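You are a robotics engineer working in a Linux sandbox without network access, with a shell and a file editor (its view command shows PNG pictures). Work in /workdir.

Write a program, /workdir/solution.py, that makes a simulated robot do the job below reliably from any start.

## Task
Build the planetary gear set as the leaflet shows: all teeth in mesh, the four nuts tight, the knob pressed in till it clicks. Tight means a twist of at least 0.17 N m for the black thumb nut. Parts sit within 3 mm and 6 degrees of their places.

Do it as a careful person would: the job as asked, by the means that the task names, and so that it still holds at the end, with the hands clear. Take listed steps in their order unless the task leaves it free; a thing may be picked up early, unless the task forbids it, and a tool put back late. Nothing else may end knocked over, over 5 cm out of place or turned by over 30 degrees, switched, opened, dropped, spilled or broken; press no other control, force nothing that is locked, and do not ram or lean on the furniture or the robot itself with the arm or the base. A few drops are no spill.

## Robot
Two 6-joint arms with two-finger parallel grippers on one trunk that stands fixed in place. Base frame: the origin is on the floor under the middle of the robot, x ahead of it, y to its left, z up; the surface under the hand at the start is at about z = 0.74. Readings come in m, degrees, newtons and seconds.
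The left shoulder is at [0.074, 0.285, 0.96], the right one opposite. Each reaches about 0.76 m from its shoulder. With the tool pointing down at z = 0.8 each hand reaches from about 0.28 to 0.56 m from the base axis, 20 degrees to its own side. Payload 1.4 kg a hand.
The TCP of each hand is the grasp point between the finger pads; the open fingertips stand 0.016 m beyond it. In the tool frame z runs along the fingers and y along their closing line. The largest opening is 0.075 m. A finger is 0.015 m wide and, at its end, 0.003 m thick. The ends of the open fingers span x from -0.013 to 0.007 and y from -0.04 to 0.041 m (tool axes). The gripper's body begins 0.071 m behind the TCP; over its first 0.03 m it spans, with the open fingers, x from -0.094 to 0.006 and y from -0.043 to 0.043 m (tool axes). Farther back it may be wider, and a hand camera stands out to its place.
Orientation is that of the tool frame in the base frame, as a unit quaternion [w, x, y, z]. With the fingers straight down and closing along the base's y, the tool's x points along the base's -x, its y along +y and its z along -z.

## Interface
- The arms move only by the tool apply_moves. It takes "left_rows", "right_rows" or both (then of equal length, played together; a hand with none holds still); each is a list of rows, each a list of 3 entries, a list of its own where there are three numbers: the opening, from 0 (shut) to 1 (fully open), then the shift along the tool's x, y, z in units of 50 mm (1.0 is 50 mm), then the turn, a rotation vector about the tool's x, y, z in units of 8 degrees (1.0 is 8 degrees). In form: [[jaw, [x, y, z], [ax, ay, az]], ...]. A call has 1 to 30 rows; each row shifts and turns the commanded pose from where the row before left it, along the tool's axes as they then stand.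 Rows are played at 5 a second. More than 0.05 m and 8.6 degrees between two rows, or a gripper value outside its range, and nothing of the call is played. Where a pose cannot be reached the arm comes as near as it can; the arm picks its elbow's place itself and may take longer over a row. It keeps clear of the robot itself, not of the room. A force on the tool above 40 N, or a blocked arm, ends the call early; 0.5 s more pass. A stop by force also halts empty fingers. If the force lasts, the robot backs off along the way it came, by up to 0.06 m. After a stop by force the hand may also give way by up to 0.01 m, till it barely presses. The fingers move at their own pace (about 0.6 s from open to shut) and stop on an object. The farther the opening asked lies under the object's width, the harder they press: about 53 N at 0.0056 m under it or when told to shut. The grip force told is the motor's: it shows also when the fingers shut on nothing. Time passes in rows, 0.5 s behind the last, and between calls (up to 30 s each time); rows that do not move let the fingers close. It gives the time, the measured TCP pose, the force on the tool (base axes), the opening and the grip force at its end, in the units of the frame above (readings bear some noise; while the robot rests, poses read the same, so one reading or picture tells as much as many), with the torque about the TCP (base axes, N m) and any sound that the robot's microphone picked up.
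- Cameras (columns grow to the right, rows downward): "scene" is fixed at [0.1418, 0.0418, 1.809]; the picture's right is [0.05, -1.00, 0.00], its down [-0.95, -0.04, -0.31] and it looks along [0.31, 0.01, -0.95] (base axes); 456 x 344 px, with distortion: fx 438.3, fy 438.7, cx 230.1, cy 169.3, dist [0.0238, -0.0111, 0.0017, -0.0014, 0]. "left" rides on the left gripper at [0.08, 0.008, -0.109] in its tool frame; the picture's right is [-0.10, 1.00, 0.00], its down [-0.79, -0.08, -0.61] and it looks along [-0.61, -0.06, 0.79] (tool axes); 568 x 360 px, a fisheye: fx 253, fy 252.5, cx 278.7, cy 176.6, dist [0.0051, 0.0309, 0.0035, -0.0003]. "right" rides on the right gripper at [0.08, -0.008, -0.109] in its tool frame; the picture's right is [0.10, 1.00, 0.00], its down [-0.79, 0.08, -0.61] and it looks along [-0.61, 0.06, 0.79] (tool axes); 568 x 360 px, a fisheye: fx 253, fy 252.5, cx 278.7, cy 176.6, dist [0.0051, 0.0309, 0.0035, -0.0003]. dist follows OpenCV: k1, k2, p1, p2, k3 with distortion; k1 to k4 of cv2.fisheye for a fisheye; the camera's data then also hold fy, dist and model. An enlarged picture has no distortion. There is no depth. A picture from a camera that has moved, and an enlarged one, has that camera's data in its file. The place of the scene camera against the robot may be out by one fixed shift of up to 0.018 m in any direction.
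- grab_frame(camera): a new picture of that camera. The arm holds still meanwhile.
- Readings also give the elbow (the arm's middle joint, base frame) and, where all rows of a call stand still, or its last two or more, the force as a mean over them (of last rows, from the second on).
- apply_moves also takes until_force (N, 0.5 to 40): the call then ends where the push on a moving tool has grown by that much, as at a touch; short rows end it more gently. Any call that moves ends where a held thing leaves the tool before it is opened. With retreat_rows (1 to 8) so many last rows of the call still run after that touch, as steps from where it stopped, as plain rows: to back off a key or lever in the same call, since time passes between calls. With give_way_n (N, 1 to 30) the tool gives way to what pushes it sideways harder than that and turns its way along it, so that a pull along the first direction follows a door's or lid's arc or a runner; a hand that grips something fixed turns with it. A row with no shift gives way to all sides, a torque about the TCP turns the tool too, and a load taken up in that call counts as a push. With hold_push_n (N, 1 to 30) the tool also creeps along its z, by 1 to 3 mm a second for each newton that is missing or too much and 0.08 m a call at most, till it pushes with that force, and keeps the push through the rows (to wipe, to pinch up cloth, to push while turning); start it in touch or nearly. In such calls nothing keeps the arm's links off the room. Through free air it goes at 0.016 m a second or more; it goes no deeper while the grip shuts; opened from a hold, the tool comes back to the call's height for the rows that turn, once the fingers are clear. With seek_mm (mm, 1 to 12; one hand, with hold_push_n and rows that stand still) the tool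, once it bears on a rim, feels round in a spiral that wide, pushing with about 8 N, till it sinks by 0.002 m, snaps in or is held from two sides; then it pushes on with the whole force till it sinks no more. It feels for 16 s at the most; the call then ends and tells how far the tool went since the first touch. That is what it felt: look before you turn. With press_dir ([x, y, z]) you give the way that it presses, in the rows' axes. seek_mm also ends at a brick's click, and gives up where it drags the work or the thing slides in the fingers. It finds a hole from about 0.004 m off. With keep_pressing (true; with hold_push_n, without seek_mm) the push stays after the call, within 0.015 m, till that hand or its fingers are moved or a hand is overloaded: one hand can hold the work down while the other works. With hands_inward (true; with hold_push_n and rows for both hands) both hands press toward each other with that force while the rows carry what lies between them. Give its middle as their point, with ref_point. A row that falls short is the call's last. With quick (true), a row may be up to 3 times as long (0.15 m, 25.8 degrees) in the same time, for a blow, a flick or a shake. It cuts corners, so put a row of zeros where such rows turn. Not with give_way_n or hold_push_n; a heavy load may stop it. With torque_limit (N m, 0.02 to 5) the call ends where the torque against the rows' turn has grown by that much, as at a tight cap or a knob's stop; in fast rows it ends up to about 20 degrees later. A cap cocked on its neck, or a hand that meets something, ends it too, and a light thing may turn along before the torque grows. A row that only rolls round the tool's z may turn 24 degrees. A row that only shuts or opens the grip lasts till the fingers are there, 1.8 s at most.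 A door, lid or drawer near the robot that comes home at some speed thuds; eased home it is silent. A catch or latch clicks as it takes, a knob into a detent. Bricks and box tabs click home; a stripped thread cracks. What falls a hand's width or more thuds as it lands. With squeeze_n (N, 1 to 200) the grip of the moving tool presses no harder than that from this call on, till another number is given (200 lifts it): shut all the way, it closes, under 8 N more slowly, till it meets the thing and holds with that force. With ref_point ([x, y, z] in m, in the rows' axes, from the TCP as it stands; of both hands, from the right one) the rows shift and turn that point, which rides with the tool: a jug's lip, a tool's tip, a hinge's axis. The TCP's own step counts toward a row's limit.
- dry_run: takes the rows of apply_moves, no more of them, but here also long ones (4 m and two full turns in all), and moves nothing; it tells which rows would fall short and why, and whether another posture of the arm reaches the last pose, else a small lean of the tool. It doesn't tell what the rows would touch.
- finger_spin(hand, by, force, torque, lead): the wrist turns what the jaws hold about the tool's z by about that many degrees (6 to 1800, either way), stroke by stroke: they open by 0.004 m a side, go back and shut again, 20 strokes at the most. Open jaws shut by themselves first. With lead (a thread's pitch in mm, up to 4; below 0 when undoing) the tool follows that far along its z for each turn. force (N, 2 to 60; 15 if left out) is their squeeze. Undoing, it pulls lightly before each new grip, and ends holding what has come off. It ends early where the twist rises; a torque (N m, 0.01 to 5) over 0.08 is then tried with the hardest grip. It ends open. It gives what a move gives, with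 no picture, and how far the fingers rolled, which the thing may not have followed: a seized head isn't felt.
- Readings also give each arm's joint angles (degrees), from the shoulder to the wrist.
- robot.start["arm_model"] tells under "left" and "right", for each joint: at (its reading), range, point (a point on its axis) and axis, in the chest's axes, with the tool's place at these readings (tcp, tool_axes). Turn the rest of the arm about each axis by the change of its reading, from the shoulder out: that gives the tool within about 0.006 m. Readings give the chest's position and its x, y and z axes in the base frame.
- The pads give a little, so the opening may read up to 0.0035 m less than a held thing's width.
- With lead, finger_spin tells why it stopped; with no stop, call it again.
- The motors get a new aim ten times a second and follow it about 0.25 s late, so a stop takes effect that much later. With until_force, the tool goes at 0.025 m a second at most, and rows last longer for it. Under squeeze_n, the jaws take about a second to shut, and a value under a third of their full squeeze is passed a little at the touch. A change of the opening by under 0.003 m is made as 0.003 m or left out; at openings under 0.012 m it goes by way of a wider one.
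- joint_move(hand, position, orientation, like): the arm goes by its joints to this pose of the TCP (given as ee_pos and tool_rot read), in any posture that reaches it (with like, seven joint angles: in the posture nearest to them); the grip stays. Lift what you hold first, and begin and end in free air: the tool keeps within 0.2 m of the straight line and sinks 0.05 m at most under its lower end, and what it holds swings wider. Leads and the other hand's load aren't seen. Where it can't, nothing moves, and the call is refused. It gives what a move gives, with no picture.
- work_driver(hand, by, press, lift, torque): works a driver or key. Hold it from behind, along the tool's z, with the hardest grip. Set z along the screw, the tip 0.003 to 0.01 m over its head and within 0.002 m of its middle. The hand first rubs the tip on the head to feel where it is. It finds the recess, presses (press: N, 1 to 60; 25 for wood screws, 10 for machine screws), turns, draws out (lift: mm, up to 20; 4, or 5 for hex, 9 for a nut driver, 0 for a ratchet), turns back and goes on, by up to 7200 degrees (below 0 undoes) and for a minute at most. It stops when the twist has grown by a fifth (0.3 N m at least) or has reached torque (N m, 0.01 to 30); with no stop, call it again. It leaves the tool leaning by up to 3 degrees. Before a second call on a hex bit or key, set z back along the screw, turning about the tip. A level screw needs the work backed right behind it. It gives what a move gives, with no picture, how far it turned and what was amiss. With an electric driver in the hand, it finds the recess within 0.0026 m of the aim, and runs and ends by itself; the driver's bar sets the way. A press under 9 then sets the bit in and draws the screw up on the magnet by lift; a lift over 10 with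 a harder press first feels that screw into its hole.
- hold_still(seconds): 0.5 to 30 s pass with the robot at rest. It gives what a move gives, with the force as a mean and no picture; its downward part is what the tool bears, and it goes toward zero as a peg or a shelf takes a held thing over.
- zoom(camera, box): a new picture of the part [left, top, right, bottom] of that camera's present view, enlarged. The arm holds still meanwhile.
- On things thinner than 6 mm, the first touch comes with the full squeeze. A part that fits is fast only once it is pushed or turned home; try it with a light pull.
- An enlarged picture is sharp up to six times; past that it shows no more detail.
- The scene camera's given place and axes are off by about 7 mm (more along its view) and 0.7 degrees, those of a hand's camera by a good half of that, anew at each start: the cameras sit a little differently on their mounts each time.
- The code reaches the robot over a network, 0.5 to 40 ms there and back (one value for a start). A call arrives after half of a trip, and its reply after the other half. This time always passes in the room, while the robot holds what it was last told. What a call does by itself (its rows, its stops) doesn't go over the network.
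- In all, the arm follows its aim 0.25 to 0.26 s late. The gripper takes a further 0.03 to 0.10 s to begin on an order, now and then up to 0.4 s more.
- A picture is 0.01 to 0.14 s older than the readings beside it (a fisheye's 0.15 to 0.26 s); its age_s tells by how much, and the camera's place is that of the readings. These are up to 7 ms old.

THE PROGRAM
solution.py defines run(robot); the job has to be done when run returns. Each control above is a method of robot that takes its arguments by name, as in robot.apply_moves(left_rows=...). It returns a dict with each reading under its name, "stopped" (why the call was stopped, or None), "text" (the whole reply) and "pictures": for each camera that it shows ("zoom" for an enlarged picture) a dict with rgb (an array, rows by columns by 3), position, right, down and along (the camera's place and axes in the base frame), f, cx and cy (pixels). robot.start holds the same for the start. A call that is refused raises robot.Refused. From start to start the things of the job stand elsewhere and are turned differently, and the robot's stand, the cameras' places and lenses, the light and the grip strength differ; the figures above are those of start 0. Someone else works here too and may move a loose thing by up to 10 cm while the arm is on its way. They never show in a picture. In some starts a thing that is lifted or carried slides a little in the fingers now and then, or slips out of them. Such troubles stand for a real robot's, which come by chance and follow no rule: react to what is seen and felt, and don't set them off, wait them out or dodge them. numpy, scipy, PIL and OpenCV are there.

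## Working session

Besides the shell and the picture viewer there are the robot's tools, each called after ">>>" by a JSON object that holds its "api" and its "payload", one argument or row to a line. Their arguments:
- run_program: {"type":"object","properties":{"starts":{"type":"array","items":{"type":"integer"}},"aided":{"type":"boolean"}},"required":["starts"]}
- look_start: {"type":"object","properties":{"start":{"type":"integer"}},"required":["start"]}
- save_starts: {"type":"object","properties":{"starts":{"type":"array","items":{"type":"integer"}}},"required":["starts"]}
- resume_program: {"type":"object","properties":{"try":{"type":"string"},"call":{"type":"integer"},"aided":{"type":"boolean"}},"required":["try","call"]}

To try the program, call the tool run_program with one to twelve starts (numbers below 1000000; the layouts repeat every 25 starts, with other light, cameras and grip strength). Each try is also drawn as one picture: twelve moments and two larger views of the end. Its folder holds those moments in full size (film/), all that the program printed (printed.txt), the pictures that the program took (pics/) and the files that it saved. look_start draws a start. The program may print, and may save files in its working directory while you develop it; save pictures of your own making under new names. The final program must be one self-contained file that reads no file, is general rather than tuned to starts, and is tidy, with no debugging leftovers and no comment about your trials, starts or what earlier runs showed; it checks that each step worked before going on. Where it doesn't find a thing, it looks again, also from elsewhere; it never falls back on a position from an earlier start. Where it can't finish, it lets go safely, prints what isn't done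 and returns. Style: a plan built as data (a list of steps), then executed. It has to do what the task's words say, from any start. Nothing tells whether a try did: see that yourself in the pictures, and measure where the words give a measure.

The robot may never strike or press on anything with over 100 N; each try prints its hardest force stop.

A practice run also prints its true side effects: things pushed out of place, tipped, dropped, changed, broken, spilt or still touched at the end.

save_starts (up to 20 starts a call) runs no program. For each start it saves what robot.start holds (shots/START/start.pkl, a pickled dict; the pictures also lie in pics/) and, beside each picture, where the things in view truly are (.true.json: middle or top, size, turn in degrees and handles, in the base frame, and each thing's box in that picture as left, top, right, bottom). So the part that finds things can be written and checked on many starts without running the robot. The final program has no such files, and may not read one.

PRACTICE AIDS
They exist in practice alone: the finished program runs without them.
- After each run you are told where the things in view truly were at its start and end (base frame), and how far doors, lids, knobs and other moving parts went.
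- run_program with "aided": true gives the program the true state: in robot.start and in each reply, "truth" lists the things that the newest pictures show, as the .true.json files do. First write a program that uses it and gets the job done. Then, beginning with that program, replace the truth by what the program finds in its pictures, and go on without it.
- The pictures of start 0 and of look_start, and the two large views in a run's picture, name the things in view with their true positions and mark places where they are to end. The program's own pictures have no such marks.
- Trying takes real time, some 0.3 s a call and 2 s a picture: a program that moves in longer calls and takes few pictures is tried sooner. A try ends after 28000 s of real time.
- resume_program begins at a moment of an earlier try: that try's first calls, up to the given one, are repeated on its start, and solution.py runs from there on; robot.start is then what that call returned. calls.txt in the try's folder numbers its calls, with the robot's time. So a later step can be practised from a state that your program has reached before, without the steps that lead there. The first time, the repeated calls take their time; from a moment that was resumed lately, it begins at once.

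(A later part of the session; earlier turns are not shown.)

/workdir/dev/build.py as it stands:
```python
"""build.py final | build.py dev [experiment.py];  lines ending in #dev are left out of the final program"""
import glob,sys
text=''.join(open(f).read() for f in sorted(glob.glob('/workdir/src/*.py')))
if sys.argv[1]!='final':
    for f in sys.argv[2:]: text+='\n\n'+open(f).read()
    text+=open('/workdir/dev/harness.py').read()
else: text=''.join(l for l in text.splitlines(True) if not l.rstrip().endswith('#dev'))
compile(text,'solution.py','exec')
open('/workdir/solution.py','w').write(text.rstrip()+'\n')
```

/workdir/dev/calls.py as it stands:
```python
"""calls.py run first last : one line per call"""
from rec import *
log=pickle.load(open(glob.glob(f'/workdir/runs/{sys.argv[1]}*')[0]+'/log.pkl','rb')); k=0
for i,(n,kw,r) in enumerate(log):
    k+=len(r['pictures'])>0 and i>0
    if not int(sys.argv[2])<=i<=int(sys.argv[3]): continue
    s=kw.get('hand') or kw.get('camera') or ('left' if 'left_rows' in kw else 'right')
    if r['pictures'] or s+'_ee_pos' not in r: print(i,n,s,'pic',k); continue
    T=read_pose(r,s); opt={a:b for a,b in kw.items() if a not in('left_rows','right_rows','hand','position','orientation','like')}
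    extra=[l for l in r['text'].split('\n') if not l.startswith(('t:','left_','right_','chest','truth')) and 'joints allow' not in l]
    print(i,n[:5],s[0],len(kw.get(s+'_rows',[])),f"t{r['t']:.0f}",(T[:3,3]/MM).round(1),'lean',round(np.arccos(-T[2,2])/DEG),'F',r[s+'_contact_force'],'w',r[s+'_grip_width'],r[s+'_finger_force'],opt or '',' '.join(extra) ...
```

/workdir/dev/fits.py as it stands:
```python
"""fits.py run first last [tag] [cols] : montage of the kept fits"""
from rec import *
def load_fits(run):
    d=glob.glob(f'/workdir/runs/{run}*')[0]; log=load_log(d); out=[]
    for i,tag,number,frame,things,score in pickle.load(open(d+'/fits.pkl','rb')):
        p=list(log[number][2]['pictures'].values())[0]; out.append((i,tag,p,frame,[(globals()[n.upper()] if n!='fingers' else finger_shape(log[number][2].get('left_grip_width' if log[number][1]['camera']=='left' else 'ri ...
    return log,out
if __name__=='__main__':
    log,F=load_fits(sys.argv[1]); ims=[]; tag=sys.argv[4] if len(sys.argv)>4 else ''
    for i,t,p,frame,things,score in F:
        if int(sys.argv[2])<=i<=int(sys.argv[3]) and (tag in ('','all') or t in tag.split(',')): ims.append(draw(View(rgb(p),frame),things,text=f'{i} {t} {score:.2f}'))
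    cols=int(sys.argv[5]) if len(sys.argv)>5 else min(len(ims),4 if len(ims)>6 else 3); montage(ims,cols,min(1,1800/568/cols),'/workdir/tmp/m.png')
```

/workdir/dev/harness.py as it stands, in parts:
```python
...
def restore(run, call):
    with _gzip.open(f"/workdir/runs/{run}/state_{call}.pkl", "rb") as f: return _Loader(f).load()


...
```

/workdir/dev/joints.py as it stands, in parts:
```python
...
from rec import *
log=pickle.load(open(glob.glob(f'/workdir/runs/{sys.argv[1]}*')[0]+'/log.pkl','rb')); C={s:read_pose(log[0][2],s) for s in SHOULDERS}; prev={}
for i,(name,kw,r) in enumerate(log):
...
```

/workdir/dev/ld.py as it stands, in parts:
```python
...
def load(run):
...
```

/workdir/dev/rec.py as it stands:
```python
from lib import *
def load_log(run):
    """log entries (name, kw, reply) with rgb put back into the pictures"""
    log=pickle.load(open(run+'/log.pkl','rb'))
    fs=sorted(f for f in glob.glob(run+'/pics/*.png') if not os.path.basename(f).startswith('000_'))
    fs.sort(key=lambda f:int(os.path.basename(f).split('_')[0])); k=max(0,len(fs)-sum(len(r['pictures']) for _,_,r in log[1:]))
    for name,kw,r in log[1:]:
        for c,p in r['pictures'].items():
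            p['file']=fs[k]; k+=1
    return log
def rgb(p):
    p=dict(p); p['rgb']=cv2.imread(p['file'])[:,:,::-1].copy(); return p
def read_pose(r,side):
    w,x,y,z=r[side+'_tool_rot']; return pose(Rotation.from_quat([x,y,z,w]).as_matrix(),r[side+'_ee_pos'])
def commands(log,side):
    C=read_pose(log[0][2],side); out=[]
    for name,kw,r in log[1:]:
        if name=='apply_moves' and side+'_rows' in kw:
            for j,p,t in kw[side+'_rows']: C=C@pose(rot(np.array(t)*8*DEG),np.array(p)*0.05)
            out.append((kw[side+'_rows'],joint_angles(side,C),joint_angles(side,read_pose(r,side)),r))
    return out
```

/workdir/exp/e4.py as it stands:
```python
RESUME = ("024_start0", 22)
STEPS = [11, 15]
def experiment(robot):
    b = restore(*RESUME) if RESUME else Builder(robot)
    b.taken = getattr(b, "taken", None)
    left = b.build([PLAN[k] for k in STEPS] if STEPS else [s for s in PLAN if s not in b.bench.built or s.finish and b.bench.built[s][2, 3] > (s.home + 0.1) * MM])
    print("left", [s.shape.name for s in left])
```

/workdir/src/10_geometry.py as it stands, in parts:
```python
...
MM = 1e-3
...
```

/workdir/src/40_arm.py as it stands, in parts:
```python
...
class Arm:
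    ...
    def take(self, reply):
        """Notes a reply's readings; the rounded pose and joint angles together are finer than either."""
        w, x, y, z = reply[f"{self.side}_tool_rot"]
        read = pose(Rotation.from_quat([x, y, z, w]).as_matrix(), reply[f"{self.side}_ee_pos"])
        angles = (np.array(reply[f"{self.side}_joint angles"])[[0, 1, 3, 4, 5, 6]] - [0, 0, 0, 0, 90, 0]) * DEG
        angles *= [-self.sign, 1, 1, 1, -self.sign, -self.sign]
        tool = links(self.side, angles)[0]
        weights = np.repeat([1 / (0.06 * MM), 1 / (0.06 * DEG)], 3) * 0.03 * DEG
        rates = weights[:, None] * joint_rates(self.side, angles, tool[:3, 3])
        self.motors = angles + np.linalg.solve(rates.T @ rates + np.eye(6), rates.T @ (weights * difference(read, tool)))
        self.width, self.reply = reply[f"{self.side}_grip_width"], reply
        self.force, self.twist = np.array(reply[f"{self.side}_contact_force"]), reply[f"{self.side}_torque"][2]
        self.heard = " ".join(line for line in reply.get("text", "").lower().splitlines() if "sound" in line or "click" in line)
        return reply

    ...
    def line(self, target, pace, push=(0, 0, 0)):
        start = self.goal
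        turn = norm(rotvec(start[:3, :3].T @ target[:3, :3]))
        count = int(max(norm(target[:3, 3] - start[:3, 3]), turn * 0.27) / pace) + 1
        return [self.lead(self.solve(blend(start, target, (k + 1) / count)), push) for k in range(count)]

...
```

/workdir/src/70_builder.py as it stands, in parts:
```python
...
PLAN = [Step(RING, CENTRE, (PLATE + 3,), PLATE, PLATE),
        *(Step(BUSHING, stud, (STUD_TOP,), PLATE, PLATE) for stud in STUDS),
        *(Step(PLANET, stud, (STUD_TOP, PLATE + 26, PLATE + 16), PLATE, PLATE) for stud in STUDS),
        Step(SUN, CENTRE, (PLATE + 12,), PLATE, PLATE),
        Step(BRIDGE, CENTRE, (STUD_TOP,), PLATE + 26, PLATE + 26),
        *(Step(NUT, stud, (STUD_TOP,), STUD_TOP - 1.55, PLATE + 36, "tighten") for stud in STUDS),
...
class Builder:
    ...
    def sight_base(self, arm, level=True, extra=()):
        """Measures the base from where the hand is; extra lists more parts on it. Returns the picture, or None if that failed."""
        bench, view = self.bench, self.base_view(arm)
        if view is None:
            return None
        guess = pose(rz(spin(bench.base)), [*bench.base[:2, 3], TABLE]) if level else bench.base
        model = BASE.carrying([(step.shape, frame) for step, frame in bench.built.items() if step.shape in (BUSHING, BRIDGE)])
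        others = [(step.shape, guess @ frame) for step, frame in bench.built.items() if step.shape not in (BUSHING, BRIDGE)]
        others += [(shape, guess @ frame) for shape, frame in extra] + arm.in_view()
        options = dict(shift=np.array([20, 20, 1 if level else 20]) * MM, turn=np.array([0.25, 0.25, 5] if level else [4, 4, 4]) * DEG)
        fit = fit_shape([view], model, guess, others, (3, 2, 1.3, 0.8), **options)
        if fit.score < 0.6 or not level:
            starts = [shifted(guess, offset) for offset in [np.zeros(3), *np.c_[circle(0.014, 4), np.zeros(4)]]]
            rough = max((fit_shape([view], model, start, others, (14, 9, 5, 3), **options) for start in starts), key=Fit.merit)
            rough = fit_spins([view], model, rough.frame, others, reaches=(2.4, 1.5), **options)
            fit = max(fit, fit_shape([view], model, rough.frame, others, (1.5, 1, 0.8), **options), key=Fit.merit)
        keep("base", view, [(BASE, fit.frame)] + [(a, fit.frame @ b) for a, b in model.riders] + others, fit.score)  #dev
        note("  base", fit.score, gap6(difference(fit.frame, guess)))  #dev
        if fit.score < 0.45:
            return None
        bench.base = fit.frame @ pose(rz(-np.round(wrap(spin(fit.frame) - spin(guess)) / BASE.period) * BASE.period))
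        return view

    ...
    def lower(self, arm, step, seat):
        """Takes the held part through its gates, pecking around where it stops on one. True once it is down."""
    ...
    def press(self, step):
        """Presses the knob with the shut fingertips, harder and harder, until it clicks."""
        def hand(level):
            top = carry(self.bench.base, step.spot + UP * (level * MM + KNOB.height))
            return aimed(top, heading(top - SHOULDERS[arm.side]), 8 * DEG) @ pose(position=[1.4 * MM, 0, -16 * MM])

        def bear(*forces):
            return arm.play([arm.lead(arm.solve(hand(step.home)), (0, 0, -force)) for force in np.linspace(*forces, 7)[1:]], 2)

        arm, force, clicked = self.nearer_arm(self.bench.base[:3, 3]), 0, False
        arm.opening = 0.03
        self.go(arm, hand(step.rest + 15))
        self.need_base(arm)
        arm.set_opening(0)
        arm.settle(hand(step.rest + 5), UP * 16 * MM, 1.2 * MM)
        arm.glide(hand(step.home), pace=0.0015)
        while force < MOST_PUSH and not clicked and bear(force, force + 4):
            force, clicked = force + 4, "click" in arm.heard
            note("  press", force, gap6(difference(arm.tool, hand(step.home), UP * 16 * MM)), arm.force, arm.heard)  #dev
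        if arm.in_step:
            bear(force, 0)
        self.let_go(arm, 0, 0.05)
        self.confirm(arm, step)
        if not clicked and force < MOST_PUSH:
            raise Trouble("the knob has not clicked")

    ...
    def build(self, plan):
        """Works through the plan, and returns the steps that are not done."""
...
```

```bash
cd /workdir; grep -v "   settle" runs/028_start0/notes.txt | cut -c1-180
```

```text
0 CHECKPOINT 11 built ri(-1,1,z14) su(-1,0,z14) br(-1,0,z40) bu(-0,0,z14) pl(-1,0,z14) bu(-1,-0,z14) pl(-1,-0,z14) bu(-1,-0,z14) pl(-1,-0,z14) bu(-1,0,z14) pl(-0,0,z14)
0 STEP 11 nut
3   seen nut 0.94 tilt 0.90 [431.1 -286.4 752.6] moved [0.5 -1.0 0.1]
3  grasp right fit lean 0.00 in part 0.00 open 39.50
5   seen nut 0.94 tilt 0.67 [430.6 -285.2 752.8] moved [-0.5 1.2 0.2]
9   grip [1.8 -0.0 1.2 0.2 -0.4 0.1] width 22.10
12   held tight 0.95 free 0.95 [0.1 -0.1 -0.1 0.4 0.2 0.2]
12   held 0.95 [-1.5 -0.1 -1.2 0.1 0.1 -1.5]
13   base 0.61 [0.6 -2.5 1.3 0.2 0.4 0.1]
13  miss [-1.6 -3.2 -1.5 0.5 0.5 -0.0] TRUE [-2.5 -3.8] foot 64 tilt 1
16   base 0.64 [-1.1 0.9 1.3 0.1 0.3 0.3]
16  miss [-1.7 -0.2 -0.5 0.0 -0.1 -0.0] TRUE [-2.5 -0.8] foot 63 tilt 0
20   base 0.65 [0.0 0.6 1.3 0.3 0.4 0.1]
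20  miss [-0.7 -0.6 -1.9 -0.2 0.3 0.0] TRUE [-1.5 -0.8] foot 64 tilt 0
21   turned on 58.55 [-0.4 0.1 1.0 -0.4 0.2 -44.7] [0.1 0.5 1.1] 0.02
22   pulled 70.64 [-0.1 -0.1 -1.1]
25   turned on 57.50 [0.3 -0.1 -0.1 -0.6 0.2 -44.1] [0.6 0.1 1.1] 0.06
26   pulled 58.29 [1.0 1.7 -5.9]
31   base 0.61 [0.5 0.3 0.0 -0.0 0.2 -0.8]
32  placed 0.78 [-1.0 0.2 1.6 0.3 0.7 39.4]
32 CHECKPOINT 12 built ri(0,-1,z14) su(0,0,z14) br(0,-1,z40) bu(-0,-1,z14) pl(0,0,z14) bu(0,-0,z14) pl(-0,-1,z14) bu(1,-0,z14) pl(0,-0,z14) bu(0,0,z14) pl(-0,-1,z14) nu(0,0,z57)
34   base 0.58 [-0.4 0.2 0.6 -0.2 -0.3 90.2]
38   stroke 57.45 204.65 0.06 [1.8 1.5 0.1] 21.80 None 
42   stroke 56.74 204.63 0.03 [-0.4 0.9 -0.5] 22.10 None 
46   stroke 56.03 204.86 0.03 [0.8 1.8 -0.1] 22.40 None 
50   stroke 55.32 204.64 0.06 [1.9 3.3 0.0] 22.40 None 
54   stroke 54.61 204.42 -0.02 [0.5 0.0 0.1] 22.10 None 
58   stroke 53.90 204.94 0.03 [2.1 2.9 -0.1] 22.10 None 
62   stroke 53.19 204.72 0.03 [-1.1 0.5 -0.4] 22.10 None 
66   stroke 52.47 204.74 0.03 [0.9 2.7 0.5] 22.40 None 
70   stroke 51.76 204.86 0.06 [1.1 1.8 0.5] 22.40 None 
74   stroke 51.05 204.45 0.02 [1.2 1.7 -0.3] 22.40 None 
78   stroke 50.34 46.78 -0.04 [-0.9 -0.2 0.4] 22.10 stopped in row 9 (right hand): the torque grew by the amount asked; the commanded pose is now the measured one 
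79   firm 0.19 1.38 -50.42 
80   firm 0.21 1.95 -48.20 
81   firm 0.22 2.04 -45.51 
82   firm 0.27 2.42 -43.11 
83   firm 0.34 2.48 -40.41 
88   base 0.58 [0.8 0.4 1.7 -0.2 -0.5 -0.4]
89  placed 0.82 [-0.1 -0.8 1.2 0.5 0.2 -13.2]
89 CHECKPOINT 12 built ri(0,-1,z14) su(0,0,z14) br(1,-1,z40) bu(-0,-1,z14) pl(0,0,z14) bu(0,-0,z14) pl(-0,-1,z14) bu(1,-0,z14) pl(0,-0,z14) bu(0,0,z14) pl(-0,-1,z14) nu(0,0,z50)
89 STEP 15 knob
94   seen knob 0.85 tilt 72.36 [415.4 227.1 756.7] moved [8.7 -5.3 -16.5]
95   seen knob 0.87 tilt 72.36 [415.4 227.1 756.9] moved [0.0 0.0 0.2]
95  grasp left fit lean 49.86 in part 22.50 open 49.50
97   seen knob 0.87 tilt 72.24 [415.4 226.9 757.1] moved [-0.0 -0.3 0.2]
100   grip [1.1 0.1 0.5 -0.2 0.4 0.2] width 31.90
103   held tight 0.83 free 0.84 [-0.6 -0.9 -0.5 0.9 -1.0 0.6]
103   held 0.83 [0.4 -0.0 -0.2 0.4 -0.2 -0.6]
104   base 0.56 [-0.6 2.4 1.4 0.2 -0.1 0.2]
104  miss [0.1 4.3 -0.2 0.7 -0.1 0.0] 
108   base 0.60 [0.6 0.4 1.6 0.1 -0.0 0.3]
108  miss [0.5 0.6 1.9 0.1 -0.0 0.0] 
109   sink 45.50 turn 0 at 41.86 [0.9 0.7 0.0 0.1 0.0] [0.6 0.2 1.0]
110   sink 37.50 turn 0 at 33.38 [0.7 1.1 0.2 0.2 0.0] [-0.3 0.5 0.6]
115   base 0.62 [-0.0 -0.4 1.9 0.1 -0.1 -0.4]
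116  placed 0.85 [-1.1 -0.1 -3.2 0.1 2.4 1.0]
116 CHECKPOINT 13 built ri(0,-1,z14) su(0,0,z14) br(1,-1,z40) bu(-0,-1,z14) pl(0,0,z14) bu(0,-0,z14) pl(-0,-1,z14) bu(1,-0,z14) pl(0,-0,z14) bu(0,0,z14) pl(-0,-1,z14) nu(0,0,z50)
118   base 0.56 [1.5 -1.3 0.1 0.1 -0.1 -0.0]
122   press 4 [0.9 0.3 1.4 -0.0 -0.1 0.0] [0.1 0.3 5.8] 
123   press 8 [0.6 0.6 0.6 0.0 -0.0 -0.0] [-0.6 0.2 8.6] 
124   press 12 [-0.4 1.8 -0.5 0.3 0.2 -0.0] [-0.1 1.2 13.5] 
125   press 16 [-0.4 1.8 -1.9 0.3 0.5 -0.0] [-1.3 -0.7 15.5] 
126   press 20 [-0.5 1.9 -2.4 0.5 0.6 -0.0] [0.9 0.0 21.3] 
127   press 24 [-0.5 2.4 -3.2 0.7 0.8 0.0] [-0.3 0.1 23.1] 
128   press 28 [-2.1 4.0 -5.0 1.1 1.2 -0.0] [0.6 -0.7 27.7] 
129   press 32 [-3.4 5.2 -9.2 1.4 1.7 -0.1] [-0.9 -1.5 29.6] 
135   base 0.60 [-0.7 -0.8 0.2 -0.1 -0.0 90.0]
136  placed 0.86 [0.4 0.6 1.8 -0.1 0.4 0.3]
136 CHECKPOINT 13 built ri(0,-1,z14) su(0,0,z14) br(1,-1,z40) bu(-0,-1,z14) pl(0,0,z14) bu(0,-0,z14) pl(-0,-1,z14) bu(1,-0,z14) pl(0,-0,z14) bu(0,0,z14) pl(-0,-1,z14) nu(0,0,z50)
```

```bash
cd /workdir/dev
python calls.py 028_start0 108 132 | cut -c1-260; python - <<'EOF'
import pickle
log=pickle.load(open('/workdir/runs/028_start0/log.pkl','rb'))
print([k for k in log[122][2] if not k.startswith(('left','right'))])
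for i,(n,kw,r) in enumerate(log):
    if any(w in r.get('text','').lower() for w in ('click','sound','thud','heard')): print(i,[l for l in r['text'].split('\n') if any(w in l.lower() for w in ('click','sound','thud','heard'))])
    for t in r.get('truth') or []:
        if 'knob' in t['name'] and i>100: print(i,t)
EOF
```

```text
108 zoom left pic 17
109 apply l 11 t872 [311.5  -2.  837.6] lean 19 F [0.6, 0.2, 1.0] w 0.0316 52.2  
110 apply l 8 t874 [310.9  -2.1 829.1] lean 19 F [-0.3, 0.5, 0.6] w 0.0316 52.4  
111 apply l 1 t875 [311.2  -2.1 830. ] lean 19 F [-1.3, 1.6, 0.7] w 0.0316 52.7  
112 apply l 2 t876 [311.1  -2.3 830. ] lean 19 F [-0.1, 1.8, -0.4] w 0.0498 0.0  
113 apply l 6 t878 [311.8  -2.1 878.6] lean 19 F [0.4, -0.5, -1.2] w 0.0498 0.1  
114 apply l 3 t879 [311.7  -2.4 879.1] lean 19 F [0.3, -1.4, -0.6] w 0.0748 0.2  
115 zoom left pic 18
116 zoom left pic 19
117 apply l 20 t885 [313.4  -5.5 868.1] lean 10 F [0.2, -1.5, 0.2] w 0.03 0.0  
118 zoom left pic 20
119 apply l 1 t890 [313.5  -5.2 868.1] lean 10 F [1.6, -0.3, 0.1] w 0.0 40.5  
120 apply l 20 t895 [315.3  -6.5 856.3] lean 10 F [-0.1, -0.2, 0.4] w 0.0 41.0  
121 apply l 9 t897 [315.7  -6.8 844.8] lean 10 F [0.2, -0.9, 2.8] w 0.0 40.9  
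122 apply l 8 t899 [315.1  -6.3 844. ] lean 10 F [0.1, 0.3, 5.8] w 0.0 41.1  
123 apply l 8 t902 [314.8  -6.1 843.3] lean 10 F [-0.6, 0.2, 8.6] w 0.0 41.2  
124 apply l 8 t904 [313.3  -5.5 842.1] lean 10 F [-0.1, 1.2, 13.5] w 0.0 40.6  
125 apply l 8 t906 [314.1  -4.9 840.7] lean 10 F [-1.3, -0.7, 15.5] w 0.0 40.7  heard: snap
126 apply l 8 t908 [314.   -4.9 840.2] lean 9 F [0.9, 0.0, 21.3] w 0.0 40.5  
127 apply l 8 t910 [314.   -4.4 839.4] lean 9 F [-0.3, 0.1, 23.1] w 0.0 39.9  
128 apply l 8 t912 [312.4  -3.1 837.5] lean 9 F [0.6, -0.7, 27.7] w 0.0 40.5  
129 apply l 8 t914 [311.4  -1.9 833.2] lean 8 F [-0.9, -1.5, 29.6] w 0.0 40.6  
130 apply l 8 t916 [316.1  -6.4 843.7] lean 10 F [-0.7, 0.4, 4.1] w 0.0 40.6  
131 apply l 1 t917 [316.8  -7.2 844.8] lean 10 F [-1.0, 0.2, -0.5] w 0.0 40.9  
132 apply l 2 t918 [316.8  -7.2 844.8] lean 10 F [-1.0, 0.9, 1.4] w 0.0 40.7  
['stopped', 'text', 't', 'chest position', 'chest axes', 'truth', 'pictures']
125 ['heard: snap']
```

```bash
cd /workdir && python - <<'EOF'
p='src/40_arm.py'; s=open(p).read()
s=s.replace('''if "sound" in line or "click" in line)''','''if line.startswith("heard"))''')
open(p,'w').write(s)
p='src/70_builder.py'; s=open(p).read()
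s=s.replace('''force + 4, "click" in arm.heard''','''force + 4, "snap" in arm.heard or "click" in arm.heard''')
s=s.replace("if fit.score < 0.6 or not level:","if fit.score < 0.53 or not level:")
open(p,'w').write(s)
EOF
cat > exp/e4.py <<'EOF'
RESUME = None
SKIP_TIGHTEN = True
def experiment(robot):
    if SKIP_TIGHTEN: Builder.tighten = lambda self, step: None
    b = restore(*RESUME) if RESUME else Builder(robot)
    left = b.build([s for s in PLAN if s not in b.bench.built or s.finish and b.bench.built[s][2, 3] > (s.home + 0.1) * MM])
    print("left", [s.shape.name for s in left])
EOF
python dev/build.py dev exp/e4.py
```

```text
(no output)
```

>>> {"api": "run_program", "payload": {
  "starts": [1,3,5,10,16,19],
  "aided": true
}}

```text
start 1: the program ran to its end; ended at 1545 s after 639 calls; force stops 0; side effects: gears cross is still touched; picture: runs/029_start1/film.png
truly, at the start (base frame, m): gear base middle [0.525, 0.148, 0.769], turned 57.0 degrees; ring gear middle [0.503, 0.563, 0.754], turned 79.0 degrees; sun gear middle [0.456, 0.337, 0.758], turned 1.0 degrees; cross bridge middle [0.507, 0.42, 0.751], turned -9.0 degrees; brass bushing middle [0.475, -0.085, 0.759], turned -56.0 degrees; planet gear middle [0.596, -0.013, 0.757], turned -91.0 degrees; brass bushing middle [0.505, 0.019, 0.759], turned 21.0 degrees; planet gear middle [0.527, -0.085, 0.758], turned 100.0 degrees; brass bushing middle [0.523, -0.037, 0.759], turned -113.0 degrees; planet gear middle [0.533, -0.226, 0.758], turned 22.0 degrees; brass bushing middle [0.547, -0.278, 0.753], turned 10.0 degrees; planet gear middle [0.441, -0.21, 0.758], turned -137.0 degrees; black thumb nut middle [0.597, -0.23, 0.75], turned 156.0 degrees; black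 thumb nut middle [0.449, -0.05, 0.753], turned 93.0 degrees; black thumb nut middle [0.418, -0.279, 0.75], turned -159.0 degrees; black thumb nut middle [0.459, -0.144, 0.753], turned 96.0 degrees
truly, at the end (base frame, m): gear base middle [0.309, 0.005, 0.769], turned 87.0 degrees; ring gear middle [0.311, 0.006, 0.762], turned -78.0 degrees; sun gear middle [0.31, 0.006, 0.766], turned -45.0 degrees; cross bridge middle [0.309, 0.001, 0.809], turned -5.0 degrees; brass bushing middle [0.336, 0.029, 0.767], turned 0.0 degrees; planet gear middle [0.334, -0.021, 0.766], turned -4.0 degrees; brass bushing middle [0.285, 0.032, 0.767], turned 10.0 degrees; planet gear middle [0.286, 0.032, 0.766], turned -96.0 degrees; brass bushing middle [0.283, -0.019, 0.767], turned -100.0 degrees; planet gear middle [0.284, -0.019, 0.766], turned 86.0 degrees; brass bushing middle [0.333, -0.021, 0.767], turned 104.0 degrees; planet gear middle [0.336, 0.029, 0.766], turned -127.0 degrees; black thumb nut middle [0.597, -0.23, 0.75], turned 157.0 degrees; black thumb nut middle [0.453, -0.05, 0.753], turned 92.0 degrees; black thumb nut middle [0.418, -0.279, 0.75], turned -159.0 degrees; black thumb nut middle [0.461, -0.144, 0.753], turned 95.0 degrees
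Trying again, as the bushing does not go in.
Trying again, as the hand did not get to the planet.
Trying again, as the base is not where it was.
Trying again, as the base is not where it was.
Trying again, as the base is not where it was.
Trying again, as the hand did not get to the bridge.
Trying again, as the base is not where it was.
Trying again, as no pose within reach.
Trying again, as no pose within reach.
Trying again, as no pose within reach.
Trying again, as no pose within reach.
Trying again, as no pose within reach.
Trying again, as no pose within reach.
Trying again, as no pose within reach.
Trying again, as no pose within reach.
Trying again, as no pose within reach.
Trying again, as no pose within reach.
Trying again, as no pose within reach.
Trying again, as no pose within reach.
Trying again, as no pose within reach.
Trying again, as no pose within reach.
left ['bridge', 'nut', 'nut', 'nut', 'nut', 'knob']
calls 640 wall 2565 cpu 275

start 3: the program ran to its end; ended at 623 s after 289 calls; force stops 0; side effects: gears bush1 is still touched; picture: runs/029_start3/film.png
truly, at the start (base frame, m): gear base middle [0.485, 0.043, 0.769], turned -86.0 degrees; ring gear middle [0.509, 0.467, 0.754], turned 128.0 degrees; sun gear middle [0.439, 0.21, 0.758], turned -88.0 degrees; cross bridge middle [0.56, 0.263, 0.751], turned 162.0 degrees; brass bushing middle [0.517, -0.356, 0.759], turned 3.0 degrees; planet gear middle [0.566, -0.073, 0.758], turned -179.0 degrees; brass bushing middle [0.609, -0.292, 0.746], turned 89.0 degrees; planet gear middle [0.538, -0.18, 0.758], turned -12.0 degrees; brass bushing middle [0.521, -0.308, 0.759], turned -91.0 degrees; planet gear middle [0.426, -0.18, 0.758], turned 47.0 degrees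; brass bushing middle [0.461, -0.291, 0.759], turned -153.0 degrees; planet gear middle [0.577, -0.349, 0.758], turned -39.0 degrees; black thumb nut middle [0.432, -0.079, 0.753], turned -44.0 degrees; black thumb nut middle [0.477, -0.346, 0.753], turned 64.0 degrees; black thumb nut middle [0.482, -0.197, 0.753], turned 83.0 degrees; black thumb nut middle [0.433, -0.328, 0.753], turned -90.0 degrees
truly, at the end (base frame, m): gear base middle [0.302, 0.029, 0.769], turned -75.0 degrees; ring gear middle [0.302, 0.029, 0.762], turned 22.0 degrees; sun gear middle [0.439, 0.21, 0.758], turned -88.0 degrees; cross bridge middle [0.56, 0.263, 0.751], turned 162.0 degrees; brass bushing middle [0.27, 0.047, 0.767], turned 15.0 degrees; planet gear middle [0.566, -0.073, 0.758], turned -179.0 degrees; brass bushing middle [0.268, -0.163, 0.778], turned 126.0 degrees; planet gear middle [0.538, -0.18, 0.758], turned -12.0 degrees; brass bushing middle [0.283, -0.002, 0.767], turned -3.0 degrees; planet gear middle [0.426, -0.18, 0.758], turned 47.0 degrees; brass bushing middle [0.32, 0.06, 0.767], turned -67.0 degrees; planet gear middle [0.577, -0.349, 0.758], turned -39.0 degrees; black thumb nut middle [0.432, -0.079, 0.753], turned -44.0 degrees; black thumb nut middle [0.477, -0.346, 0.753], turned 64.0 degrees; black thumb nut middle [0.482, -0.197, 0.753], turned 83.0 degrees; black thumb nut middle [0.433, -0.328, 0.753], turned -90.0 degrees
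Trying again, as the bushing is not where it was.
Trying again, as the bushing is not where it was.
Trying again, as the bushing does not go in.
Trying again, as no pose within reach.
Trying again, as no pose within reach.
Trying again, as no pose within reach.
Trying again, as no pose within reach.
Trying again, as no pose within reach.
Trying again, as no pose within reach.
Trying again, as no pose within reach.
Trying again, as no pose within reach.
Trying again, as no pose within reach.
Trying again, as no pose within reach.
Trying again, as no pose within reach.
Trying again, as no pose within reach.
Trying again, as no pose within reach.
left ['bushing', 'planet', 'planet', 'planet', 'planet', 'sun', 'bridge', 'nut', 'nut', 'nut', 'nut', 'knob']
calls 290 wall 816 cpu 119

start 5: the program ran to its end; ended at 807 s after 386 calls; force stops 0; side effects: gears bush2 is still touched; picture: runs/029_start5/film.png
truly, at the start (base frame, m): gear base middle [0.5, 0.0, 0.769], turned -90.0 degrees; ring gear middle [0.52, 0.386, 0.754], turned -69.0 degrees; sun gear middle [0.449, 0.131, 0.758], turned -129.0 degrees; cross bridge middle [0.535, 0.2, 0.751], turned -92.0 degrees; brass bushing middle [0.481, -0.221, 0.759], turned 21.0 degrees; planet gear middle [0.582, -0.126, 0.758], turned -138.0 degrees; brass bushing middle [0.428, -0.136, 0.759], turned -77.0 degrees; planet gear middle [0.578, -0.19, 0.758], turned 175.0 degrees; brass bushing middle [0.516, -0.098, 0.746], turned 178.0 degrees; planet gear middle [0.555, -0.306, 0.758], turned -68.0 degrees; brass bushing middle [0.489, -0.256, 0.759], turned 35.0 degrees; planet gear middle [0.547, -0.405, 0.758], turned 55.0 degrees; black thumb nut middle [0.441, -0.231, 0.753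], turned 111.0 degrees; black thumb nut middle [0.487, -0.439, 0.751], turned -166.0 degrees; black thumb nut middle [0.443, -0.332, 0.753], turned -5.0 degrees; black thumb nut middle [0.405, -0.429, 0.748], turned -171.0 degrees
truly, at the end (base frame, m): gear base middle [0.3, -0.006, 0.769], turned -134.0 degrees; ring gear middle [0.3, -0.006, 0.762], turned -126.0 degrees; sun gear middle [0.449, 0.131, 0.758], turned -129.0 degrees; cross bridge middle [0.535, 0.2, 0.751], turned -92.0 degrees; brass bushing middle [0.299, 0.03, 0.767], turned 112.0 degrees; planet gear middle [0.587, -0.129, 0.757], turned -138.0 degrees; brass bushing middle [0.336, -0.005, 0.767], turned -93.0 degrees; planet gear middle [0.579, -0.198, 0.758], turned 175.0 degrees; brass bushing middle [0.299, -0.466, 0.792], turned -124.0 degrees; planet gear middle [0.556, -0.313, 0.758], turned -68.0 degrees; brass bushing middle [0.264, -0.007, 0.767], turned 37.0 degrees; planet gear middle [0.547, -0.413, 0.758], turned 54.0 degrees; black thumb nut middle [0.442, -0.239, 0.753], turned 110.0 degrees; black thumb nut middle [0.487, -0.44, 0.751], turned -167.0 degrees; black thumb nut middle [0.444, -0.34, 0.753], turned -5.0 degrees; black thumb nut middle [0.406, -0.441, 0.748], turned -167.0 degrees
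Trying again, as the hand did not get to the bushing.
Trying again, as the hand did not get to the bushing.
Trying again, as the hand did not get to the bushing.
Trying again, as the bushing has left the fingers.
Trying again, as the arm was stopped on its way.
Trying again, as the arm was stopped on its way.
Trying again, as the arm was stopped on its way.
Trying again, as the arm was stopped on its way.
Trying again, as the arm was stopped on its way.
Trying again, as the arm was stopped on its way.
Trying again, as the arm was stopped on its way.
Trying again, as the arm was stopped on its way.
Trying again, as the arm was stopped on its way.
Trying again, as the arm was stopped on its way.
Trying again, as the arm was stopped on its way.
Trying again, as the arm was stopped on its way.
Trying again, as the arm was stopped on its way.
left ['bushing', 'planet', 'planet', 'planet', 'planet', 'sun', 'bridge', 'nut', 'nut', 'nut', 'nut', 'knob']
calls 387 wall 1101 cpu 115

start 10: the program ran to its end; ended at 1644 s after 699 calls; force stops 0; side effects: none; picture: runs/029_start10/film.png
truly, at the start (base frame, m): gear base middle [0.585, 0.05, 0.769], turned -90.0 degrees; ring gear middle [0.542, 0.428, 0.754], turned 11.0 degrees; sun gear middle [0.499, 0.201, 0.758], turned 73.0 degrees; cross bridge middle [0.595, 0.253, 0.751], turned -100.0 degrees; brass bushing middle [0.57, -0.128, 0.759], turned 26.0 degrees; planet gear middle [0.602, -0.066, 0.757], turned 148.0 degrees; brass bushing middle [0.512, -0.244, 0.759], turned 145.0 degrees; planet gear middle [0.624, -0.201, 0.758], turned -94.0 degrees; brass bushing middle [0.481, -0.232, 0.759], turned -73.0 degrees; planet gear middle [0.493, -0.137, 0.758], turned -139.0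 degrees; brass bushing middle [0.532, -0.087, 0.759], turned 87.0 degrees; planet gear middle [0.645, -0.373, 0.756], turned 82.0 degrees; black thumb nut middle [0.473, -0.298, 0.753], turned -118.0 degrees; black thumb nut middle [0.488, -0.05, 0.751], turned 171.0 degrees; black thumb nut middle [0.538, -0.292, 0.753], turned 81.0 degrees; black thumb nut middle [0.511, -0.377, 0.75], turned 117.0 degrees
truly, at the end (base frame, m): gear base middle [0.312, 0.006, 0.769], turned -36.0 degrees; ring gear middle [0.312, 0.006, 0.762], turned -45.0 degrees; sun gear middle [0.499, 0.201, 0.758], turned 73.0 degrees; cross bridge middle [0.595, 0.253, 0.751], turned -100.0 degrees; brass bushing middle [0.318, -0.029, 0.767], turned 126.0 degrees; planet gear middle [0.253, -0.177, 0.754], turned 125.0 degrees; brass bushing middle [0.348, 0.012, 0.767], turned 168.0 degrees; planet gear middle [0.278, 0.002, 0.766], turned -39.0 degrees; brass bushing middle [0.306, 0.041, 0.767], turned 17.0 degrees; planet gear middle [0.306, 0.041, 0.766], turned -78.0 degrees; brass bushing middle [0.253, -0.177, 0.753], turned 53.0 degrees; planet gear middle [0.656, -0.382, 0.752], turned 95.0 degrees; black thumb nut middle [0.452, -0.283, 0.753], turned -123.0 degrees; black thumb nut middle [0.488, -0.049, 0.751], turned 172.0 degrees; black thumb nut middle [0.517, -0.282, 0.753], turned 77.0 degrees; black thumb nut middle [0.511, -0.377, 0.75], turned 117.0 degrees
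Trying again, as the hand did not get to the bushing.
Trying again, as the hand did not get to the bushing.
Trying again, as the base is not where it was.
Trying again, as the hand did not get to the planet.
Trying again, as the planet could not be lined up.
Trying again, as the hand did not get to the planet.
Trying again, as the planet could not be lined up.
Trying again, as the hand did not get to the planet.
Trying again, as the hand did not get to the planet.
Trying again, as the hand did not get to the planet.
Trying again, as the hand did not get to the planet.
left ['planet', 'planet', 'sun', 'bridge', 'nut', 'nut', 'nut', 'nut', 'knob']
calls 700 wall 2500 cpu 228

start 16: the program ran to its end; ended at 679 s after 321 calls; force stops 0; side effects: none; picture: runs/029_start16/film.png
truly, at the start (base frame, m): gear base middle [0.506, 0.158, 0.769], turned -102.0 degrees; ring gear middle [0.548, 0.496, 0.754], turned 95.0 degrees; sun gear middle [0.443, 0.351, 0.758], turned 70.0 degrees; cross bridge middle [0.537, 0.345, 0.751], turned -90.0 degrees; brass bushing middle [0.499, -0.03, 0.759], turned -114.0 degrees; planet gear middle [0.561, 0.018, 0.758], turned -62.0 degrees; brass bushing middle [0.461, -0.125, 0.759], turned 39.0 degrees; planet gear middle [0.546, -0.085, 0.758], turned -79.0 degrees; brass bushing middle [0.496, -0.071, 0.759], turned 155.0 degrees; planet gear middle [0.523, -0.21, 0.758], turned 1.0 degrees; brass bushing middle [0.601, -0.255, 0.746], turned 90.0 degrees; planet gear middle [0.465, 0.029, 0.758], turned -95.0 degrees; black thumb nut middle [0.457, -0.033, 0.753], turned -90.0 degrees; black thumb nut middle [0.413, 0.037, 0.75], turned -106.0 degrees; black thumb nut middle [0.518, -0.153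, 0.753], turned -150.0 degrees; black thumb nut middle [0.424, -0.228, 0.753], turned -90.0 degrees
truly, at the end (base frame, m): gear base middle [0.294, 0.004, 0.769], turned -68.0 degrees; ring gear middle [0.294, 0.004, 0.762], turned 43.0 degrees; sun gear middle [0.443, 0.351, 0.758], turned 70.0 degrees; cross bridge middle [0.537, 0.345, 0.751], turned -90.0 degrees; brass bushing middle [0.261, 0.019, 0.767], turned -143.0 degrees; planet gear middle [0.554, -0.025, 0.758], turned -54.0 degrees; brass bushing middle [0.308, 0.038, 0.767], turned 27.0 degrees; planet gear middle [0.553, -0.129, 0.758], turned -71.0 degrees; brass bushing middle [0.28, -0.029, 0.767], turned 156.0 degrees; planet gear middle [0.546, -0.256, 0.758], turned 9.0 degrees; brass bushing middle [0.621, -0.26, 0.746], turned 98.0 degrees; planet gear middle [0.463, 0.015, 0.752], turned -92.0 degrees; black thumb nut middle [0.457, -0.09, 0.753], turned -82.0 degrees; black thumb nut middle [0.446, 0.227, 0.752], turned -96.0 degrees; black thumb nut middle [0.534, -0.201, 0.753], turned -142.0 degrees; black thumb nut middle [0.451, -0.287, 0.753], turned -83.0 degrees
Trying again, as there is no good grip on the bushing.
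Trying again, as there is no good grip on the bushing.
Trying again, as there is no good grip on the bushing.
Trying again, as there is no good grip on the bushing.
Trying again, as there is no good grip on the bushing.
Trying again, as there is no good grip on the bushing.
Trying again, as there is no good grip on the bushing.
Trying again, as there is no good grip on the bushing.
left ['bushing', 'planet', 'planet', 'planet', 'planet', 'sun', 'bridge', 'nut', 'nut', 'nut', 'nut', 'knob']
calls 322 wall 900 cpu 158

start 19: the program ran to its end; ended at 861 s after 391 calls; force stops 0; side effects: none; picture: runs/029_start19/film.png
truly, at the start (base frame, m): gear base middle [0.481, 0.01, 0.769], turned -94.0 degrees; ring gear middle [0.552, 0.417, 0.753], turned -92.0 degrees; sun gear middle [0.424, 0.185, 0.758], turned -94.0 degrees; cross bridge middle [0.508, 0.226, 0.751], turned -166.0 degrees; brass bushing middle [0.472, -0.339, 0.759], turned -125.0 degrees; planet gear middle [0.451, -0.249, 0.758], turned 77.0 degrees; brass bushing middle [0.402, -0.113, 0.753], turned 13.0 degrees; planet gear middle [0.579, -0.228, 0.758], turned 76.0 degrees; brass bushing middle [0.495, -0.134, 0.759], turned 37.0 degrees; planet gear middle [0.584, -0.312, 0.758], turned -76.0 degrees; brass bushing middle [0.459, -0.44, 0.746], turned -2.0 degrees; planet gear middle [0.595, -0.399, 0.757], turned 31.0 degrees; black thumb nut middle [0.428, -0.19, 0.753], turned 129.0 degrees; black thumb nut middle [0.509, -0.252, 0.753], turned -86.0 degrees; black thumb nut middle [0.433, -0.306, 0.753], turned -90.0 degrees; black thumb nut middle [0.51, -0.308, 0.753], turned 112.0 degrees
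truly, at the end (base frame, m): gear base middle [0.308, 0.019, 0.769], turned -81.0 degrees; ring gear middle [0.309, 0.018, 0.762], turned 136.0 degrees; sun gear middle [0.39, 0.18, 0.758], turned -96.0 degrees; cross bridge middle [0.475, 0.218, 0.751], turned -168.0 degrees; brass bushing middle [0.287, -0.01, 0.767], turned -72.0 degrees; planet gear middle [0.328, 0.048, 0.766], turned 129.0 degrees; brass bushing middle [0.329, 0.048, 0.767], turned 64.0 degrees; planet gear middle [0.288, -0.01, 0.766], turned 135.0 degrees; brass bushing middle [0.337, -0.002, 0.767], turned -3.0 degrees; planet gear middle [0.28, 0.04, 0.766], turned 75.0 degrees; brass bushing middle [0.279, 0.04, 0.767], turned -69.0 degrees; planet gear middle [0.299, -0.469, 0.752], turned -11.0 degrees; black thumb nut middle [0.428, -0.191, 0.753], turned 129.0 degrees; black thumb nut middle [0.509, -0.252, 0.753], turned -86.0 degrees; black thumb nut middle [0.433, -0.307, 0.753], turned -90.0 degrees; black thumb nut middle [0.51, -0.308, 0.753], turned 112.0 degrees
Trying again, as the hand did not get to the planet.
Trying again, as the base is not where it was.
Trying again, as the arm was stopped on its way.
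Trying again, as the arm was stopped on its way.
Trying again, as the arm was stopped on its way.
Trying again, as the arm was stopped on its way.
Trying again, as the arm was stopped on its way.
Trying again, as the arm was stopped on its way.
left ['planet', 'sun', 'bridge', 'nut', 'nut', 'nut', 'nut', 'knob']
calls 392 wall 1192 cpu 135
```

```bash
cd /workdir
cat > dev/show.py <<'EOF'
"""show.py run first last [regex] : notes of a run, short"""
import sys,glob,re
run=glob.glob(f'/workdir/runs/{sys.argv[1]}*')[0]; pat=sys.argv[4] if len(sys.argv)>4 else '.'
for l in open(run+'/notes.txt'):
    if int(sys.argv[2])<=int(l.split()[0])<=int(sys.argv[3]) and re.search(pat,l): print(re.sub(r' +',' ',l.rstrip()).replace('-0.0','0').replace('0.0','0')[:110 if 'CHECK' not in l and 'TROUBLE' not in l else 75])
EOF
for s in 1 3 5 10 16 19; do echo "== $s"; python dev/show.py 029_start$s/ 0 999 'TROUBLE|grasp|pulled|calibrated' | awk '!/no pose within|stopped on its/ || c++<1' | sed 's/ri(.*//' | sed 's/\.00//g'; done
```

```text
== 1
== 3
== 5
== 10
== 16
== 19Traceback (most recent call last):
  File "/workdir/dev/show.py", line 4, in <module>
    for l in open(run+'/notes.txt'):
             ~~~~^^^^^^^^^^^^^^^^^^
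NotADirectoryError: [Errno 20] Not a directory: '/workdir/runs/029_start1/state_309.pkl/notes.txt'
Traceback (most recent call last):
  File "/workdir/dev/show.py", line 4, in <module>
    for l in open(run+'/notes.txt'):
             ~~~~^^^^^^^^^^^^^^^^^^
NotADirectoryError: [Errno 20] Not a directory: '/workdir/runs/029_start3/state_95.pkl/notes.txt'
Traceback (most recent call last):
  File "/workdir/dev/show.py", line 4, in <module>
    for l in open(run+'/notes.txt'):
             ~~~~^^^^^^^^^^^^^^^^^^
FileNotFoundError: [Errno 2] No such file or directory: '/workdir/runs/029_start5/film/notes.txt'
Traceback (most recent call last):
  File "/workdir/dev/show.py", line 4, in <module>
    for l in open(run+'/notes.txt'):
             ~~~~^^^^^^^^^^^^^^^^^^
FileNotFoundError: [Errno 2] No such file or directory: '/workdir/runs/029_start10/film/notes.txt'
Traceback (most recent call last):
  File "/workdir/dev/show.py", line 4, in <module>
    for l in open(run+'/notes.txt'):
             ~~~~^^^^^^^^^^^^^^^^^^
FileNotFoundError: [Errno 2] No such file or directory: '/workdir/runs/029_start16/film/notes.txt'
Traceback (most recent call last):
  File "/workdir/dev/show.py", line 4, in <module>
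    for l in open(run+'/notes.txt'):
             ~~~~^^^^^^^^^^^^^^^^^^
NotADirectoryError: [Errno 20] Not a directory: '/workdir/runs/029_start19/state_146.pkl/notes.txt'
```

```bash
cd /workdir && sed -i "s#runs/{sys.argv\[1\]}\*'#runs/{sys.argv[1]}'#" dev/show.py dev/calls.py && sed -i "s#runs/{run}\*'#runs/{run}'#" dev/fits.py && for s in 1 3 5 10 16 19; do echo "== $s"; python dev/show.py 029_start$s 0 999 'TROUBLE|grasp|calibrated' | awk '!/no pose within|stopped on its/ || c++<1' | sed 's/ri(.*//; s/\.00//g; s/in part/in/; s/ grasp//' | paste -sd'|'; done
```

```text
== 1
76 calibrated [0.3 0.4 0.9 0.2 0.1 0.2]|97 left fit lean 00 in 00 open 30.50|136 right fit lean 00 in 00 open 28.30|162 left fit lean 15 in 15 open 28.30|190 right fit lean 15 in 15 open 28.30|213 right fit lean 15 in 15 open 28.30|239 TROUBLE the bushing does not go in |262 right fit lean 00 in 00 open 28.30|283 right fit lean 00 in 00 open 38|311 right fit lean 00 in 00 open 38|337 right fit lean 00 in 00 open 38|365 left fit lean 37.65 in 52.50 open 38|376 TROUBLE the hand did not get to the planet |393 right fit lean 34.96 in 45 open 38|441 TROUBLE the base is not where it was |480 left fit lean 6.18 in 00 open 38|490 TROUBLE the base is not where it was |513 left fit lean 6.14 in 00 open 38|527 TROUBLE the base is not where it was |550 left fit lean 5.49 in 00 open 38|577 left fit lean 00 in 00 open 38|601 left fit lean 00 in 00 open 38|611 TROUBLE the hand did not get to the bridge |627 left fit lean 00 in 00 open 38|639 TROUBLE the base is not where it was |639 TROUBLE no pose within reach 
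== 3
77 calibrated [0.4 0.5 0.5 0.2 0.1 0.1]|98 left fit lean 00 in 00 open 30.50|116 right fit lean 00 in 00 open 28.30|139 right fit lean 00 in 00 open 28.30|163 right fit lean 00 in 00 open 28.30|187 right fit lean 13.39 in 22.50 open 28.30|189 TROUBLE the bushing is not where it was |207 right fit lean 16.78 in 22.50 open 28.30|209 TROUBLE the bushing is not where it was |227 right fit lean 15 in 15 open 28.30|259 TROUBLE the bushing does not go in |282 right lay lean 15.82 in 75 open 28.30|289 TROUBLE no pose within reach 
== 5
78 calibrated [0.2 0.4 0.3 0.1 0.1 0.2]|99 left fit lean 00 in 00 open 30.50|151 right fit lean 00 in 00 open 28.30|173 right stand lean 51.14 in 37.50 open 28.30|183 TROUBLE the hand did not get to the bushing |201 right fit lean 00 in 00 open 28.30|222 right fit lean 00 in 00 open 28.30|244 right stand lean 51.49 in 37.50 open 28.30|254 TROUBLE the hand did not get to the bushing |270 right stand lean 51.59 in 37.50 open 28.30|280 TROUBLE the hand did not get to the bushing |296 right stand lean 44.16 in 45 open 28.30|315 right fit lean 00 in 00 open 28.30|323 TROUBLE the bushing has left the fingers |342 right lay lean 31.39 in 600 open 28.30|350 TROUBLE the arm was stopped on its way 
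== 10
96 calibrated [0.3 0.4 0.8 0.2 0.1 0.2]|117 left fit lean 00 in 00 open 30.50|144 right fit lean 7.50 in 7.50 open 28.30|167 right fit lean 15 in 15 open 28.30|189 right fit lean 15 in 15 open 28.30|199 TROUBLE the hand did not get to the bushing |217 right fit lean 15 in 15 open 28.30|227 TROUBLE the hand did not get to the bushing |245 right fit lean 22.50 in 22.50 open 28.30|286 right fit lean 00 in 00 open 28.30|308 right fit lean 00 in 00 open 38|346 left fit lean 54.15 in 37.50 open 38|379 TROUBLE the base is not where it was |401 right fit lean 22.50 in 22.50 open 38|437 right fit lean 31.80 in 45 open 38|447 TROUBLE the hand did not get to the planet |466 right fit lean 3.12 in 00 open 38|497 TROUBLE the planet could not be lined up |521 right fit lean 32.74 in 45 open 38|531 TROUBLE the hand did not get to the planet |549 right fit lean 4.03 in 00 open 38|576 TROUBLE the planet could not be lined up |600 right fit lean 300 in 300 open 38|610 TROUBLE the hand did not get to the planet |628 right fit lean 2.94 in 00 open 38|638 TROUBLE the hand did not get to the planet |657 right fit lean 300 in 300 open 38|667 TROUBLE the hand did not get to the planet |685 right fit lean 3.03 in 00 open 38|695 TROUBLE the hand did not get to the planet 
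== 16
76 calibrated [0.3 0.4 0.8 0.2 0.1 0.2]|97 left fit lean 00 in 00 open 30.50|118 right fit lean 15 in 15 open 28.30|143 right fit lean 7.50 in 7.50 open 28.30|169 right fit lean 7.50 in 7.50 open 28.30|191 TROUBLE there is no good grip on the bushing |209 TROUBLE there is no good grip on the bushing |227 TROUBLE there is no good grip on the bushing |245 TROUBLE there is no good grip on the bushing |263 TROUBLE there is no good grip on the bushing |281 TROUBLE there is no good grip on the bushing |299 TROUBLE there is no good grip on the bushing |317 TROUBLE there is no good grip on the bushing 
== 19
78 calibrated [0.4 0.9 0.4 0.2 0.1 0.1]|99 left fit lean 3.83 in 00 open 30.50|121 right fit lean 7.50 in 7.50 open 28.30|149 right stand lean 43.98 in 45 open 28.30|164 right fit lean 00 in 00 open 28.30|189 right fit lean 00 in 00 open 28.30|220 right fit lean 00 in 00 open 28.30|239 right fit lean 00 in 00 open 38|269 right fit lean 15 in 15 open 38|302 right fit lean 15 in 15 open 38|328 right fit lean 20.50 in 37.50 open 38|338 TROUBLE the hand did not get to the planet |356 right fit lean 22.40 in 37.50 open 38|364 TROUBLE the base is not where it was |365 TROUBLE the arm was stopped on its way 
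```

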